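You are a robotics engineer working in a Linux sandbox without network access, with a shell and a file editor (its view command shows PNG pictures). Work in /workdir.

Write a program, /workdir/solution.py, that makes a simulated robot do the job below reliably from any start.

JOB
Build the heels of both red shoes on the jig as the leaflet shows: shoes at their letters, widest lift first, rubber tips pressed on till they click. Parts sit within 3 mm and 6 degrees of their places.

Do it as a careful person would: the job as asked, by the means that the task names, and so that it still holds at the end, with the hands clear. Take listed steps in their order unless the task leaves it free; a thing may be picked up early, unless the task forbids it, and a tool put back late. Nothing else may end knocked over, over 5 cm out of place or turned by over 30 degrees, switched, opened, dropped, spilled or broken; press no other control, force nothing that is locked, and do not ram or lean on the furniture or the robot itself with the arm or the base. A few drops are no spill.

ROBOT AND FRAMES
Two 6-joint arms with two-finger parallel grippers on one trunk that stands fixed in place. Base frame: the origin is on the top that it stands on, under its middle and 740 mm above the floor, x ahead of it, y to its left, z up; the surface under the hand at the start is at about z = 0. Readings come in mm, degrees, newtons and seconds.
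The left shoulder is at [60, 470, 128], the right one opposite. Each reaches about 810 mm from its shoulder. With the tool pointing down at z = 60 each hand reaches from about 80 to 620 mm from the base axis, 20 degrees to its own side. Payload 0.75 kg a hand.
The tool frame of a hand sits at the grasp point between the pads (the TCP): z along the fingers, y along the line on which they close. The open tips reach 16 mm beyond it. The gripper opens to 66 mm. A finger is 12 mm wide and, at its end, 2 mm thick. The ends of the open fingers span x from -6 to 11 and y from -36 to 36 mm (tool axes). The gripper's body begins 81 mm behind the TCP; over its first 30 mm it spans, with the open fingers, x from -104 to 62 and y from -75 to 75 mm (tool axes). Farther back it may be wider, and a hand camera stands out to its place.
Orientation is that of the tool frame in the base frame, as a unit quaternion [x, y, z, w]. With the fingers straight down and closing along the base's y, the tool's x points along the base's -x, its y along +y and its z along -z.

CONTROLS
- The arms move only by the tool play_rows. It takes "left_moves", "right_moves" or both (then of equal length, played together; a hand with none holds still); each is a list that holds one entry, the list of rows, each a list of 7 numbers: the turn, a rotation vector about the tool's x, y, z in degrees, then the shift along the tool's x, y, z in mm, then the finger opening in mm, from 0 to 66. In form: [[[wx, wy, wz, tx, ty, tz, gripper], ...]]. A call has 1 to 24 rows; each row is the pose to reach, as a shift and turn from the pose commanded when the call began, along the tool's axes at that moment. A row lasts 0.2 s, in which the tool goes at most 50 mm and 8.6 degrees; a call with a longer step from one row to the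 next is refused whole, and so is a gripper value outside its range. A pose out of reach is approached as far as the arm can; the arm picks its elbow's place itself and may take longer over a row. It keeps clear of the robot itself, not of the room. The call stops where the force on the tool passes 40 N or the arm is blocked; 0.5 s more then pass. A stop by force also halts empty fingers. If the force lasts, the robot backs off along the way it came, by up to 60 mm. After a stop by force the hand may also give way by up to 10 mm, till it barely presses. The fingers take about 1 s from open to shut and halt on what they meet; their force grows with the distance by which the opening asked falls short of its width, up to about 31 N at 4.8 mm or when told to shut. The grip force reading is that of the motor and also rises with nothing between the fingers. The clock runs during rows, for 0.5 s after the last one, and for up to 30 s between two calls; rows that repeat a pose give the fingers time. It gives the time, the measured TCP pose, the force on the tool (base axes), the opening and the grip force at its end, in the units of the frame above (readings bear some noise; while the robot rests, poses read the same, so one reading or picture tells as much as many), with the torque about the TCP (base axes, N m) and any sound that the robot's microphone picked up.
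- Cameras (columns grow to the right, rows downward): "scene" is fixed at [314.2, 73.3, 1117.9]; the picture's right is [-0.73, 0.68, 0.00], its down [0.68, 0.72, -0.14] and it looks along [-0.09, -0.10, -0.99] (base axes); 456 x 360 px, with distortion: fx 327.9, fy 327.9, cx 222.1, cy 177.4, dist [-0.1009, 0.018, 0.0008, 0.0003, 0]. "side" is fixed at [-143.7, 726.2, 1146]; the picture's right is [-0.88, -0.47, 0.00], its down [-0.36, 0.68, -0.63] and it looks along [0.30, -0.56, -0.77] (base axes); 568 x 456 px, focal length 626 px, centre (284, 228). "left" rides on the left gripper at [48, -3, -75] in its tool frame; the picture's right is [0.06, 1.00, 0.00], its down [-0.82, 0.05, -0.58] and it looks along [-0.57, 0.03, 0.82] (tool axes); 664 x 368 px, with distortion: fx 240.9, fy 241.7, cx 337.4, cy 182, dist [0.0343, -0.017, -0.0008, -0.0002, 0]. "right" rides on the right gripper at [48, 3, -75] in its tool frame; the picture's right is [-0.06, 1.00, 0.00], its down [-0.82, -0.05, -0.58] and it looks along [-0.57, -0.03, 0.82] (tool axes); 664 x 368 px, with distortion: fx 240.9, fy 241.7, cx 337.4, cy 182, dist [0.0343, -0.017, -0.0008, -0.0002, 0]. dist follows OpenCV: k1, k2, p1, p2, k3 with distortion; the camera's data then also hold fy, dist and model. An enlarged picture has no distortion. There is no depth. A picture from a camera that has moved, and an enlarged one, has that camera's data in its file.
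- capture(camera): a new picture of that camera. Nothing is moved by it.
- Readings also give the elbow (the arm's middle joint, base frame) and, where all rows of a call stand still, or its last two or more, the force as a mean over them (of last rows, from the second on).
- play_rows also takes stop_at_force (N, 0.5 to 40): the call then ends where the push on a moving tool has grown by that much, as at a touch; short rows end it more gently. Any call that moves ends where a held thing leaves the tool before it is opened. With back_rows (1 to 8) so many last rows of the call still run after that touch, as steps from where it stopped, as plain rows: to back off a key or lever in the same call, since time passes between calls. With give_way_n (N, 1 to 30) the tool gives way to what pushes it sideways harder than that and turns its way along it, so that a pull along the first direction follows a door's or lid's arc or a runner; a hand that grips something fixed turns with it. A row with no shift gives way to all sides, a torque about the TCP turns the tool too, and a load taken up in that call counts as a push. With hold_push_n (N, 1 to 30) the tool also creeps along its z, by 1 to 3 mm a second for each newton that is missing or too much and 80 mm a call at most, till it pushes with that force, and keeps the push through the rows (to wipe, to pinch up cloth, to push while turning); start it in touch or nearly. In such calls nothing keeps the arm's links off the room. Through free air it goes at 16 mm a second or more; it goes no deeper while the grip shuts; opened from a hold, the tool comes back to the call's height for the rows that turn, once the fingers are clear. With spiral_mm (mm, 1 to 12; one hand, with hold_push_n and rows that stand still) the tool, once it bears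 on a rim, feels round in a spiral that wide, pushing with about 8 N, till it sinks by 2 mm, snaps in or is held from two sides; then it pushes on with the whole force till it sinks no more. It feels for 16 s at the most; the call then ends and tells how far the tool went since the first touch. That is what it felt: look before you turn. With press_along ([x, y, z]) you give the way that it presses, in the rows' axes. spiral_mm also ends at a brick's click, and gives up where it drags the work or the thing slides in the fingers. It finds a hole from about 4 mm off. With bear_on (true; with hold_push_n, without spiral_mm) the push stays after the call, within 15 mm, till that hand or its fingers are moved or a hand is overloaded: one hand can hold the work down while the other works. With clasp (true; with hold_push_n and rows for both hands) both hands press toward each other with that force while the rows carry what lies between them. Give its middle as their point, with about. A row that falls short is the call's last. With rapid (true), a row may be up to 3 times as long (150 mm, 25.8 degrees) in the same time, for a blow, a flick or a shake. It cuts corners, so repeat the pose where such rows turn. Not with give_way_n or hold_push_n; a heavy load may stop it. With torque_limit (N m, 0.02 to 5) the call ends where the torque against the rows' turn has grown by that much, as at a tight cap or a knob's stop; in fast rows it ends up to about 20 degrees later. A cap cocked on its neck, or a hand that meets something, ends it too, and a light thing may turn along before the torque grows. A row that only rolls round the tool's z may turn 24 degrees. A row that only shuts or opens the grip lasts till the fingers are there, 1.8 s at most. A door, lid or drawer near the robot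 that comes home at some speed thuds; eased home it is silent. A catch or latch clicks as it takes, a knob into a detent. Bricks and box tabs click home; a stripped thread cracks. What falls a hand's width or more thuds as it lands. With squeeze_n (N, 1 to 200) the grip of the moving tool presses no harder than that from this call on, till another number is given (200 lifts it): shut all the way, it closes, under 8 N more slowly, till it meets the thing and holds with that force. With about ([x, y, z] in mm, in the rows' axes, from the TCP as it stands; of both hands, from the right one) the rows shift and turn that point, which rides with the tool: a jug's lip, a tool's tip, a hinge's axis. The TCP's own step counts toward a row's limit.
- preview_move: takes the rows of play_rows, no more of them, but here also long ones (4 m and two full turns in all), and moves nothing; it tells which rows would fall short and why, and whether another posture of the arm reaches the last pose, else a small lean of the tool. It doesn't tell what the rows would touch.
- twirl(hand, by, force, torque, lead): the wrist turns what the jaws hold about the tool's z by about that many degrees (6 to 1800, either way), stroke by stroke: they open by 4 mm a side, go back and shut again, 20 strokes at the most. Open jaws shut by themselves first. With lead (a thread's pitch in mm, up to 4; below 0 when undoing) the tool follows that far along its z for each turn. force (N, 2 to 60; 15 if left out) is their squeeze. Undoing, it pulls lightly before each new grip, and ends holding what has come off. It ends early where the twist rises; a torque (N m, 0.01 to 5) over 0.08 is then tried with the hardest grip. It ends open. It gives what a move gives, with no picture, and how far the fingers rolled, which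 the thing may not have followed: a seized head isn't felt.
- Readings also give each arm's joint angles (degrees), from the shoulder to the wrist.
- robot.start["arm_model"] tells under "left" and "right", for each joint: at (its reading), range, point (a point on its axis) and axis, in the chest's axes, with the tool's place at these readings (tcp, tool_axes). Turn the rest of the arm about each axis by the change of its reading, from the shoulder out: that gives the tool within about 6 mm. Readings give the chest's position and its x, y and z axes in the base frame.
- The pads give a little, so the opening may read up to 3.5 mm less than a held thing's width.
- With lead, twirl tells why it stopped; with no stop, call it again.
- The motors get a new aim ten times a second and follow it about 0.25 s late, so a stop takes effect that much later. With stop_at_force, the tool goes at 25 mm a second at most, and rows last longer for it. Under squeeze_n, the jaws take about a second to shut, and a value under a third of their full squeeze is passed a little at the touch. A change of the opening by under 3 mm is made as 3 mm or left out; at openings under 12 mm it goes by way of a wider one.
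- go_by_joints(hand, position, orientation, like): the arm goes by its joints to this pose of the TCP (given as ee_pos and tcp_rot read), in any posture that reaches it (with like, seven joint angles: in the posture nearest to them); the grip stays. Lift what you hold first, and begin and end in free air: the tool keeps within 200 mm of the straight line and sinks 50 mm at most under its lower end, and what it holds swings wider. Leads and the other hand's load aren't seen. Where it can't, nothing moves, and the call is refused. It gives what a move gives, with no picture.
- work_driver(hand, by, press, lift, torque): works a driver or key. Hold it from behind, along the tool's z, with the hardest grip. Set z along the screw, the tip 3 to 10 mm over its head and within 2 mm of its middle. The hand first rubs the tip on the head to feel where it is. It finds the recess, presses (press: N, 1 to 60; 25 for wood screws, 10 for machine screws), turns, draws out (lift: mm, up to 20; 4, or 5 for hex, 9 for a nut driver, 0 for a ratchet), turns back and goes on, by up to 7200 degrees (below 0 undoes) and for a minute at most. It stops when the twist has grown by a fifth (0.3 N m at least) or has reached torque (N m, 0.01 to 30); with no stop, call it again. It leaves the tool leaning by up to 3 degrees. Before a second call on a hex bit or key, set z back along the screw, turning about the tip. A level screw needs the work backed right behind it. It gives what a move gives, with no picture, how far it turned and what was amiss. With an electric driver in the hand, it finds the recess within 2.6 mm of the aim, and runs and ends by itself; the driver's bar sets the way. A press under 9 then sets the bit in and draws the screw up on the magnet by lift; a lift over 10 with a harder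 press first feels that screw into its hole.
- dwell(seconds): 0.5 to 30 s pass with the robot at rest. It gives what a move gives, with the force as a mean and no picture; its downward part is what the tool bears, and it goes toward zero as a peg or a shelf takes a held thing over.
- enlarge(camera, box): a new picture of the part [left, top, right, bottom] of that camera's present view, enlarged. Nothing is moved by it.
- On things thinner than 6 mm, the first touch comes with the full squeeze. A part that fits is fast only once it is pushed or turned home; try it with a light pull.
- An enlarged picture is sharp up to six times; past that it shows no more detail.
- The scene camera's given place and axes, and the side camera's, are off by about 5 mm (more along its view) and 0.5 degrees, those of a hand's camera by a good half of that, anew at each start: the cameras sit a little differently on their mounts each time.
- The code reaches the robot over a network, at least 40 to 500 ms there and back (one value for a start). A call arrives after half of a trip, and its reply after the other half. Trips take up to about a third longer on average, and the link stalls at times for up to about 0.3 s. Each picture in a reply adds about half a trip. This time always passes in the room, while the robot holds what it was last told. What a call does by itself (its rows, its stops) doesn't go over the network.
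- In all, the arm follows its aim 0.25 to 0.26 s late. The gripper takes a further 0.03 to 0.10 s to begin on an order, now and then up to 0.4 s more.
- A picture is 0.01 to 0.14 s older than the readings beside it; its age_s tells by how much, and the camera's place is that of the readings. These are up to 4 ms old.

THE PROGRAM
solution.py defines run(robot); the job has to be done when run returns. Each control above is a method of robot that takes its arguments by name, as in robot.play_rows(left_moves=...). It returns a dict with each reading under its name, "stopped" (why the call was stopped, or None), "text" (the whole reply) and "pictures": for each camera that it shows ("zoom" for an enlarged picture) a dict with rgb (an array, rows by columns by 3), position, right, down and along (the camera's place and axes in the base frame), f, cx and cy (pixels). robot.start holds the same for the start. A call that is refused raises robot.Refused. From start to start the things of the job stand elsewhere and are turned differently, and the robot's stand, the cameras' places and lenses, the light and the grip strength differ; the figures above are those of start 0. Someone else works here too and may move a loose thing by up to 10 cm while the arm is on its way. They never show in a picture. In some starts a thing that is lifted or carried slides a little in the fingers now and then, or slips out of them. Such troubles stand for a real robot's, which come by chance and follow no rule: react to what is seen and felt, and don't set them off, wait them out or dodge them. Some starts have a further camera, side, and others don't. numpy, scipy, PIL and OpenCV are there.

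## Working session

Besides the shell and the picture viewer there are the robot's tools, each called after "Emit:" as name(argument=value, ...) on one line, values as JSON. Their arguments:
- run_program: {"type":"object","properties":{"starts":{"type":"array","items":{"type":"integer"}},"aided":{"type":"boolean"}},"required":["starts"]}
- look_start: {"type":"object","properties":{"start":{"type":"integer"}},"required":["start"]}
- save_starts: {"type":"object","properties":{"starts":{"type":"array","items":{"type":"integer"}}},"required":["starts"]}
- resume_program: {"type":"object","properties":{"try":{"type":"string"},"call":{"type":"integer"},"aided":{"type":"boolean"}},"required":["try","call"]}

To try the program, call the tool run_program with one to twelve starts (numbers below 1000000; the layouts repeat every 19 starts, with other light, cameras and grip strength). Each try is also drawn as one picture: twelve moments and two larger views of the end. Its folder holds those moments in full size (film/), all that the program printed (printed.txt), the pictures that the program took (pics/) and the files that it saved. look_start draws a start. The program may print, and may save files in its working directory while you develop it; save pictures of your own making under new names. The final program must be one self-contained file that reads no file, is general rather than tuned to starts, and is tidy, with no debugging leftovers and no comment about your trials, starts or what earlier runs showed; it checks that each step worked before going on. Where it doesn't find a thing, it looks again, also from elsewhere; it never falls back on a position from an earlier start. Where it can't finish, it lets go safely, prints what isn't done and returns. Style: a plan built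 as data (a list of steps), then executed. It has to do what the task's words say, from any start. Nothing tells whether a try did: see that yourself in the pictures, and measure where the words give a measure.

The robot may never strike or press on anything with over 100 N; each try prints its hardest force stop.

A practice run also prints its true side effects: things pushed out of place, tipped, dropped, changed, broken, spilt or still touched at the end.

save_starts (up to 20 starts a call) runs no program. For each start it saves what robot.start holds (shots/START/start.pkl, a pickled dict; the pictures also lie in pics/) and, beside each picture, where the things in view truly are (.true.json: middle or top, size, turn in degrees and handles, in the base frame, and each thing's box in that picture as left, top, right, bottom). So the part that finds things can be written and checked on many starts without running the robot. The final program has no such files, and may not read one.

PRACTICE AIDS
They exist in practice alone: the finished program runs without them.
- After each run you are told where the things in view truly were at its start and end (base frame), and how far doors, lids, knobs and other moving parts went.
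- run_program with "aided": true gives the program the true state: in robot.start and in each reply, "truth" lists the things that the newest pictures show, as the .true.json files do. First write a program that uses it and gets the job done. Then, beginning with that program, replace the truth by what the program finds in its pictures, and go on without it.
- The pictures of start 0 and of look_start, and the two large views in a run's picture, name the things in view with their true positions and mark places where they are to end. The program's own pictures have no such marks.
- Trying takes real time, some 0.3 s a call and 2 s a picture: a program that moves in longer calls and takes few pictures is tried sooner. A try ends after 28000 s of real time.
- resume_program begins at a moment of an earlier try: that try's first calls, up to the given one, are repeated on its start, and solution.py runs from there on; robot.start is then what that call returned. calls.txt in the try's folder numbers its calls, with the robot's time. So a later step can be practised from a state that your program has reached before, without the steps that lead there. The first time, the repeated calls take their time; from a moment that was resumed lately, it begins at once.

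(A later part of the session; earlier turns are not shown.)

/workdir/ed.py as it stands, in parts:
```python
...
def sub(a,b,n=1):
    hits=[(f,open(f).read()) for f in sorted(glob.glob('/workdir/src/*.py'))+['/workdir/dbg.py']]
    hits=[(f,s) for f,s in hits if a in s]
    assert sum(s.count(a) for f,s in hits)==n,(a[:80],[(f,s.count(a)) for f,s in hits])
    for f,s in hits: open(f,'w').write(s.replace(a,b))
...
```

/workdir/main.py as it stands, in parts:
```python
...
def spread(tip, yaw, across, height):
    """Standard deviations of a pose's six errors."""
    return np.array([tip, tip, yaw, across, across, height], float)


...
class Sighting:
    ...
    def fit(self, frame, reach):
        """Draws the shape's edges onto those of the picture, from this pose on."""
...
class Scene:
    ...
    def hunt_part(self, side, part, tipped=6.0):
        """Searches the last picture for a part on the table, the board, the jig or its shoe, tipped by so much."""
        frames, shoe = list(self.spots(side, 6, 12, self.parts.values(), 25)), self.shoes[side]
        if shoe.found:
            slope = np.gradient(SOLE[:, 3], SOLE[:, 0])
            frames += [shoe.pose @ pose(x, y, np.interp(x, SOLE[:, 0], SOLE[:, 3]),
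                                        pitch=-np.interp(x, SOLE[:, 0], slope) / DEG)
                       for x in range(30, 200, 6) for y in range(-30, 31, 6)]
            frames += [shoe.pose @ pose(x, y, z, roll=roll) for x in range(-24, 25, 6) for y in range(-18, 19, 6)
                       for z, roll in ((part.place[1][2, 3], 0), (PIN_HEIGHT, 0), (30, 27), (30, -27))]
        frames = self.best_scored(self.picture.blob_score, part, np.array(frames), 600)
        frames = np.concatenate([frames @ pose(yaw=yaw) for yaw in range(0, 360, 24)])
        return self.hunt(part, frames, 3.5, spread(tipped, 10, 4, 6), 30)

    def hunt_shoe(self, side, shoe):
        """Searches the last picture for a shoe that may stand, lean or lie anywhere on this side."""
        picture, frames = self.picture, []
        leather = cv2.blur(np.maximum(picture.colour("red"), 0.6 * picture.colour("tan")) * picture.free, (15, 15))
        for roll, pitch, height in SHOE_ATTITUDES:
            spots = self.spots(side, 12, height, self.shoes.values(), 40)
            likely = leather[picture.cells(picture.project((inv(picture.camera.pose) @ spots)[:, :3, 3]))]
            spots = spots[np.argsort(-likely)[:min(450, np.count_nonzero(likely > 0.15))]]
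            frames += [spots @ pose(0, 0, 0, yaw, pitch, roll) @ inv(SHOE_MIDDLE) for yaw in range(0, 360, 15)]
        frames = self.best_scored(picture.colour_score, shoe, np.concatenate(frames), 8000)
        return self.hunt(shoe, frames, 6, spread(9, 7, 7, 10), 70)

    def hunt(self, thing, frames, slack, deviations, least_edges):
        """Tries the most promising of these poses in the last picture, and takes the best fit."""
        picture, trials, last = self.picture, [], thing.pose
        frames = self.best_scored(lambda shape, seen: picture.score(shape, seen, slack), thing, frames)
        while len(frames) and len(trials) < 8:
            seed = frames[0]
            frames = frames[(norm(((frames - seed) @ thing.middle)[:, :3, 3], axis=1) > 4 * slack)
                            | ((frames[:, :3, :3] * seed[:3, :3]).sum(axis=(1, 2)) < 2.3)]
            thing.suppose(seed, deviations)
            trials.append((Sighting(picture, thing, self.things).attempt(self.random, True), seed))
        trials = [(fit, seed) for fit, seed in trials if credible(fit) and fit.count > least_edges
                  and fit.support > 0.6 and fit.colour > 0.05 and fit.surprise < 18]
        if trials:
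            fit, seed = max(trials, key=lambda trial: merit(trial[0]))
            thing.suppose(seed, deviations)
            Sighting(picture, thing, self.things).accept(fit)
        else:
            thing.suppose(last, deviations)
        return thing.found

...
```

View /workdir/tmp/a.png

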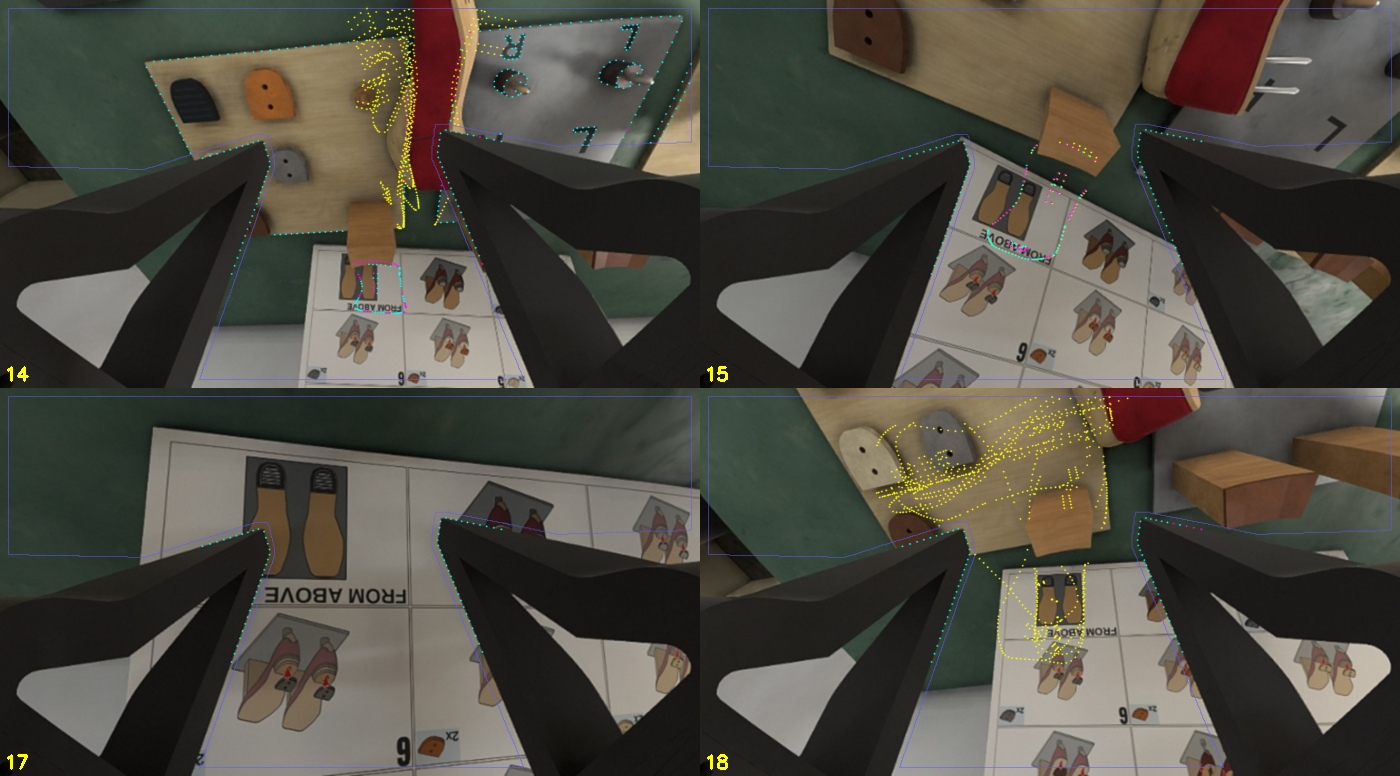

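```bash
cd /workdir && cat > e4.py <<'EOF'
from ed import *
sub("spread(tipped, 10, 4, 6), 30)","spread(tipped, 10, 4, 6), least_edges=30, least_colour=0.05)")
sub("spread(9, 7, 7, 10), 70)","spread(9, 7, 7, 10), least_edges=70, least_colour=0.27)")
sub("def hunt(self, thing, frames, slack, deviations, least_edges):","def hunt(self, thing, frames, slack, deviations, least_edges, least_colour):")
sub("fit.colour > 0.05 and fit.surprise < 18]","fit.colour > least_colour and fit.surprise < 18]")
EOF
python e4.py; python mk.py dev; awk 'length>120' main.py; grep -n "def _tell" -A4 dbg.py | head; cat src/d_vision.py
```

```text
58:def _tell(name):
59-    @_wrap(Job, name)
60-    def _(f, s, *a, **k):
61-        r = f(s, *a, **k); _say(' ==', name, r); return r
62-_tell('hunt')
# ---------------------------------------------------------------- seeing

Fit = namedtuple("Fit", "pose information pull support count surprise colour")
STILL = np.zeros(6)
# A flat thing that is seen at a smaller slant than this would fit any straight edge.
EDGE_ON = 0.12


def sample(image, places):
    places = places.astype(np.float32)
    return cv2.remap(image, places[..., 0], places[..., 1], cv2.INTER_LINEAR, borderMode=cv2.BORDER_REPLICATE)


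class Picture:
    """A hand camera's picture, with the part that the fingers hide masked out."""

    BINS = 8

    def __init__(self, data, camera, fingers, opening):
        self.camera = camera
        self.rgb = cv2.GaussianBlur(data["rgb"].astype(np.float32), (0, 0), 0.7)
        self.focal = np.array([data["f"], data.get("fy", data["f"])])
        self.centre = np.array([data["cx"], data["cy"]]) - 0.5
        self.distortion = data.get("dist", np.zeros(5))
        self.height, self.width = self.rgb.shape[:2]
        self.whole = np.pad(np.ones((self.height - 8, self.width - 8), np.uint8), 4)
        self.free = self.whole.copy()
        to_camera = inv(camera.pose) @ fingers.pose
        for sign, border in ((-1, -2000), (1, 2000)):
            outer, *tip, inner = self.project(placed(to_camera, finger_lines(sign, opening)))
            shoulder = tip[0] + (outer - tip[0]) * 1.8
            foot = tip[-1] + (inner - tip[-1]) * 4
            corners = np.int32([(border, shoulder[1] - 40), shoulder, *tip, foot, (border, foot[1])])
            cv2.fillPoly(self.free, [corners], 0)
        self.free = cv2.erode(self.free, np.ones((9, 9), np.uint8))
        self.likeness = {}

    def project(self, points):
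        """Pixels of points given in the camera's axes."""
        depth = np.maximum(points[..., 2], 1e-3)
        x, y = points[..., 0] / depth, points[..., 1] / depth
        k1, k2, p1, p2, k3 = self.distortion
        r2 = np.minimum(x * x + y * y, 3.0)
        gain = 1 + r2 * (k1 + r2 * (k2 + r2 * k3))
        return np.stack([x * gain + 2 * p1 * x * y + p2 * (r2 + 2 * x * x),
                         y * gain + 2 * p2 * x * y + p1 * (r2 + 2 * y * y)], axis=-1) * self.focal + self.centre

    def cells(self, pixels):
        """Rows and columns of pixels; those outside fall on the masked border."""
        return (np.clip(pixels[..., 1] + 0.5, 0, self.height - 1).astype(int),
                np.clip(pixels[..., 0] + 0.5, 0, self.width - 1).astype(int))

    def mask(self, shape):
        """Where in the picture a shape can show; only the fingers, which have no solids, can show anywhere."""
        return self.free if shape.solids else self.whole

    @cached_property
    def gradient(self):
        """The gradient of the channel that changes most, relative to the brightness."""
        level = self.rgb.mean(axis=2, keepdims=True) + 40
        dx, dy = (cv2.Sobel(self.rgb, -1, *order, scale=1 / 8) / level for order in ((1, 0), (0, 1)))
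        channel = (dx * dx + dy * dy).argmax(axis=2)[..., None]
        return tuple(np.take_along_axis(part, channel, 2)[..., 0] for part in (dx, dy))

    @cached_property
    def faint(self):
        """The weakest gradient that stands out from the grain."""
        return max(0.012, 2.2 * np.median(np.hypot(*self.gradient)[self.free > 0]))

    @cached_property
    def edge_distance(self):
        """For each direction, how far each pixel is from an edge that runs that way."""
        dx, dy = self.gradient
        scale = 100 / self.faint
        slopes = [np.int16(np.clip(part * scale, -9000, 9000)) for part in (dx, dy)]
        edges = cv2.Canny(*slopes, 110, 220, L2gradient=True)
        direction = np.arctan2(dy, dx) / np.pi * self.BINS
        return np.array([cv2.distanceTransform(
            np.uint8(~((edges > 0) & (abs((direction - k + self.BINS / 2) % self.BINS - self.BINS / 2) < 0.9))),
            cv2.DIST_L2, 3) for k in range(self.BINS)])

    @cached_property
    def logs(self):
        return np.log(cv2.GaussianBlur(self.rgb, (0, 0), 1.2) + 8)

    @cached_property
    def burnt(self):
        """Which channels of each pixel are as bright as the camera can show, and so may be brighter still."""
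        return self.logs > np.maximum(np.percentile(self.logs, 99.8, axis=(0, 1)), np.log(225)) - 0.04

    def colour(self, name):
        """How much each pixel is like the named colour, from 0 to 1."""
        if name not in self.likeness:
            warm, yellow, level = COLOURS[name]
            own = np.float32([warm + yellow, yellow, 0])
            logs = np.where(self.burnt, (self.logs - own).max(axis=2, keepdims=True) + own, self.logs)
            leeway = 0.075 + 0.17 * np.hypot(warm, yellow)
            hue = (logs[..., 0] - logs[..., 1] - warm) ** 2 + (logs[..., 1] - logs[..., 2] - yellow) ** 2
            miss = hue / leeway ** 2 + ((logs.max(axis=2) - np.log(level + 8)) / 0.5) ** 2
            self.likeness[name] = 1 / (1 + (miss / 3.5) ** 2)
        return self.likeness[name]

    def edges(self, shape, frames, chosen=slice(None)):
        """The shape's edge samples: places before the camera, pixels, normals and whether they face it."""
        points, along = placed(frames, shape.points[chosen]), turned(frames, shape.along[chosen])
        eye = -np.einsum("...ji,...j->...i", frames[..., :3, :3], frames[..., :3, 3])
        sight = eye[..., None, :] - shape.points[chosen]
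        sight /= (sight * sight).sum(axis=-1, keepdims=True) ** 0.5
        one, other = ((sight * faces[chosen]).sum(axis=-1) for faces in (shape.face, shape.other_face))
        broad = other * shape.breadth[chosen] * self.focal[0] > 2.2 * points[..., 2]
        facing = (one * other < 0) | (one > 0.2 * shape.painted[chosen]) & broad
        run = along[..., :2] * points[..., 2:] - points[..., :2] * along[..., 2:]
        return points, self.project(points), unit(run[..., ::-1] * [-1, 1]), facing & (points[..., 2] > 20)

    def tint(self, shape, frame):
        """A plain shape's colour at this pose, as logarithms, and, if its top is even, its range of shades."""
        if not shape.plain:
            return None
        cells = self.cells(self.project(placed(frame, shape.patches[0][1])))
        logs = np.log(self.rgb[cells][self.free[cells] > 0] + 8)
        if not len(logs):
            return None
        colour = np.median(logs, axis=0)
        even = not shape.painted.any()
        shades = [0] + [shade.mean() for shade in logs - colour if even and shade.std() < 0.08]
        return colour, (min(shades), max(shades))

    def nearest_edges(self, pixels, normals, painted, reach, tint):
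        """How far along each normal the best edge lies, and how strong it is."""
        steps = np.arange(-np.ceil(reach) - 2, np.ceil(reach) + 2.1, 0.5)
        line = pixels[:, None] + steps[:, None] * normals[:, None]
        aside = (normals[:, ::-1] * [1, -1])[:, None]
        profile = sum(sample(self.rgb, line + k * aside) for k in (-1, 0, 1)) / 3
        slope = profile[:, 4:-2] - profile[:, 2:-4]
        strength = np.where(painted[:, None], np.maximum(slope.mean(axis=2), 0), np.sqrt((slope ** 2).mean(axis=2)))
        before, here, after = strength[:, :-2], strength[:, 1:-1], strength[:, 2:]
        contrast = here / (profile[:, 4:-4].mean(axis=2) + 40) * ((here >= before) & (here > after))
        if tint is not None:
            colour, shades = tint
            inside = np.log(profile[:, :-8] + 8) - colour
            level = inside.mean(axis=2) + 0.12
            contrast *= np.hypot(inside.std(axis=2) / 0.16, (level - np.clip(level, *shades)) / 0.7) < 1
        best = (np.sqrt(contrast) * np.exp(-0.5 * (steps[4:-4] / (0.7 * reach)) ** 2)).argmax(axis=1)
        before, here, after, contrast = (part[np.arange(len(best)), best] for part in (before, here, after, contrast))
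        peak = np.clip(0.25 * (before - after) / (before + after - 2 * here - 1e-9), -0.3, 0.3)
        return steps[4:-4][best] + peak, contrast

    def leverage(self, points, normals):
        """How the edges move along their normals with a twist in the camera's axes."""
        slope = np.c_[normals, -(normals * points[:, :2]).sum(axis=1) / points[:, 2]] * self.focal[0] / points[:, 2:]
        return np.c_[np.cross(points, slope) * DEG, slope]

    def colour_score(self, shape, frames):
        total = 0
        for name, points, facing, weight in shape.patches:
            seen = placed(frames, points)
            cells = self.cells(self.project(seen))
            shown = self.mask(shape)[cells] * ((turned(frames, facing) * seen).sum(axis=-1) < 0)
            total = total + weight * ((self.colour(name)[cells] - 0.4) * shown).sum(axis=-1)
        return total

    def blob_score(self, shape, frames):
        """How much a plain shape stands out at these poses: of its colour within, and of another around."""
        (name, inner, *_), (_, outer, *_) = shape.patches[:2]
        within, around = (self.cells(self.project(placed(frames, points))) for points in (inner, outer))
        contrast = norm(self.logs[around] - np.median(self.logs[within], axis=1, keepdims=True), axis=2)
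        likeness = (self.colour(name)[within] * self.free[within]).mean(axis=1)
        return (likeness - 0.25) * np.tanh(contrast / 0.12).mean(axis=1)

    def score(self, shape, frames, slack):
        """How well the shape matches at each of these poses, give or take slack pixels."""
        chosen = slice(None, None, 1 + len(shape.points) // (130 if slack > 3 else 260))
        _, pixels, normals, facing = self.edges(shape, frames, chosen)
        cells = self.cells(pixels)
        direction = np.rint(np.arctan2(normals[..., 1], normals[..., 0]) / np.pi * self.BINS).astype(int) % self.BINS
        match = np.maximum(1 - self.edge_distance[(direction, *cells)] / (2 * slack), 0)
        edges = ((match - 0.25) * facing * self.mask(shape)[cells]).sum(axis=-1) / (facing.sum(axis=-1) + 1)
        return edges + 0.6 * self.colour_score(shape, frames)


def hidden(points, eye, solids):
    """Which points lie in or behind one of these convex solids, seen from the eye."""
    result = np.zeros(len(points), bool)
    for planes in solids:
        outside = points @ planes[:, :3].T + planes[:, 3]
        gap = outside.max(axis=1, keepdims=True)
        margin = np.clip(gap - 1, -1.5, 1.5)
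        start, end = eye @ planes[:, :3].T + planes[:, 3] - margin, outside - margin
        crossing = start / (start - end + 1e-9)
        enter = np.where(start > end, crossing, 0).max(axis=1)
        leave = np.where(start < end, crossing, 1).min(axis=1)
        result |= (enter < leave) | (gap[:, 0] < -1.5)
    return result


class Sighting:
    """The attempt to see one thing in one picture, supposing that it or another block has moved by some leeway."""

    def __init__(self, picture, thing, others, moved=None, leeway=STILL):
        self.picture, self.thing, self.shape = picture, thing, thing.shape
        self.moved, self.leeway = moved or thing, leeway
        self.blockers = [(inv(other.pose) @ picture.camera.pose, other.shape.solids)
                         for other in others if other is not thing and other.found]
        self.expected, jacobian = self.relation()
        root = jacobian[:, self.moved.at] @ adjoint(self.moved.pivot) * leeway
        self.cov = jacobian @ thing.belief.cov @ jacobian.T + root @ root.T + 1e-6 * np.eye(6)

    def relation(self):
        return self.thing.seen_from(self.picture.camera)

    def visible(self, frame):
        points, pixels, _, facing = self.picture.edges(self.shape, frame)
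        shown = np.flatnonzero(facing & (self.picture.mask(self.shape)[self.picture.cells(pixels)] > 0))
        for to_other, solids in [(inv(frame), self.shape.solids)] + self.blockers:
            shown = shown[~hidden(placed(to_other, points[shown]), to_other[:3, 3], solids)]
        return shown

    def doubt(self, shown):
        """By how many pixels these edges may lie off their expected places, and their leverage."""
        points, _, normals, _ = self.picture.edges(self.shape, self.expected, shown)
        leverage = self.picture.leverage(points, normals)
        return np.sqrt(np.percentile((leverage @ self.cov * leverage).sum(axis=1), 85)), leverage

    def search(self, random, doubt, leverage):
        """The best matching pose among those that the belief allows, by a narrowing random search."""
        stiffness, prior = leverage.T @ leverage / len(leverage), inv(self.cov)
        slack = np.clip(doubt / 3, 2, 12)
        twists = random.multivariate_normal(np.zeros(6), 1.5 * self.cov, int(np.clip(60 * doubt ** 1.3, 400, 6000)))
        for _ in range(4 + int(2 * np.log2(slack))):
            scores = (self.picture.score(self.shape, exp(twists) @ self.expected, slack)
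                      - 0.004 * (twists @ prior * twists).sum(axis=1))
            best = twists[np.argsort(-scores)[:30]]
            step = inv(prior + stiffness * (2.5 / slack) ** 2)
            twists = np.r_[best, np.repeat(best, 12, axis=0) + random.multivariate_normal(np.zeros(6), step, 360)]
            slack = max(1.5, slack * 0.72)
        return exp(best[0]) @ self.expected

    def fit(self, frame, reach):
        """Draws the shape's edges onto those of the picture, from this pose on."""
        picture, prior = self.picture, inv(self.cov)
        for round_ in range(7):
            if round_ in (0, 3):
                shown, tint = self.visible(frame), picture.tint(self.shape, frame)
            if len(shown) < 6:
                return None
            points, pixels, normals, _ = picture.edges(self.shape, frame, shown)
            scale = picture.focal[0] / points[:, 2]
            offsets, contrast = picture.nearest_edges(pixels, normals, self.shape.painted[shown], reach, tint)
            variance = 0.3 ** 2 + (0.15 * scale) ** 2 + (0.6 * picture.faint / (contrast + 1e-6)) ** 2
            share = np.minimum(self.shape.length[shown] * scale / 10, 1) * (contrast > 0.7 * picture.faint)
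            leverage, step = picture.leverage(points, normals), np.zeros(6)
            strayed = log(frame @ inv(self.expected))
            for _ in range(3):
                left = offsets - leverage @ step
                weights = share / variance / (1 + left ** 2 / (2 * variance + (reach - 1.5) ** 2 / 4))
                information = leverage.T @ (leverage * weights[:, None])
                step = np.linalg.solve(information + prior, leverage.T @ (weights * offsets) - prior @ strayed)
            frame, reach = exp(step) @ frame, max(1.5, reach * 0.7)
        if self.shape.plain and frame[:3, 2] @ unit(frame[:3, 3]) > -EDGE_ON:
            return None
        left, strayed = offsets - leverage @ step, strayed + step
        agree = (abs(left) < 0.7 + 0.25 * scale) & (contrast > picture.faint)
        support = np.average(agree, weights=1 - 0.5 * self.shape.plain * self.shape.painted[shown])
        return Fit(frame, information, leverage.T @ (weights * left), support, len(shown),
                   strayed @ prior @ strayed, picture.colour_score(self.shape, frame))

    def attempt(self, random, wanted):
        """The thing's fit, or None if too little of it is in view to judge."""
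        shown = self.visible(self.expected)
        if len(shown) < 12:
            return None
        doubt, leverage = self.doubt(shown)
        if doubt > 2.5 and not wanted and len(shown) < 45:
            return None
        fit = self.fit(self.expected, np.clip(2.5 * doubt, 2, 6)) if doubt < 4 or self.thing.found else None
        if doubt > 1.5 and not (fit and fit.support > 0.85):
            other = self.fit(self.search(random, doubt, leverage), 3)
            fit = max(filter(None, (fit, other)), key=merit, default=None)
        return fit

    def accept(self, fit):
        noise = np.diag(np.square(spread(0.04, 0.04, 0.1, 0.1)))
        damping = inv(np.eye(6) + fit.information @ noise)
        self.moved.loosen(self.leeway)
        self.thing.belief.absorb(self.relation, fit.pose, damping @ fit.information, damping @ fit.pull)
        self.thing.found = True


def merit(fit):
    return fit.support * fit.count / (fit.count + 10) + 0.3 * fit.colour - 0.003 * fit.surprise


def credible(fit):
    return fit is not None and fit.support > 0.5 + 2 / fit.count and fit.surprise < 45


def beyond_doubt(fit):
    return fit.support > 0.6 + 3 / fit.count and fit.surprise < 14
```

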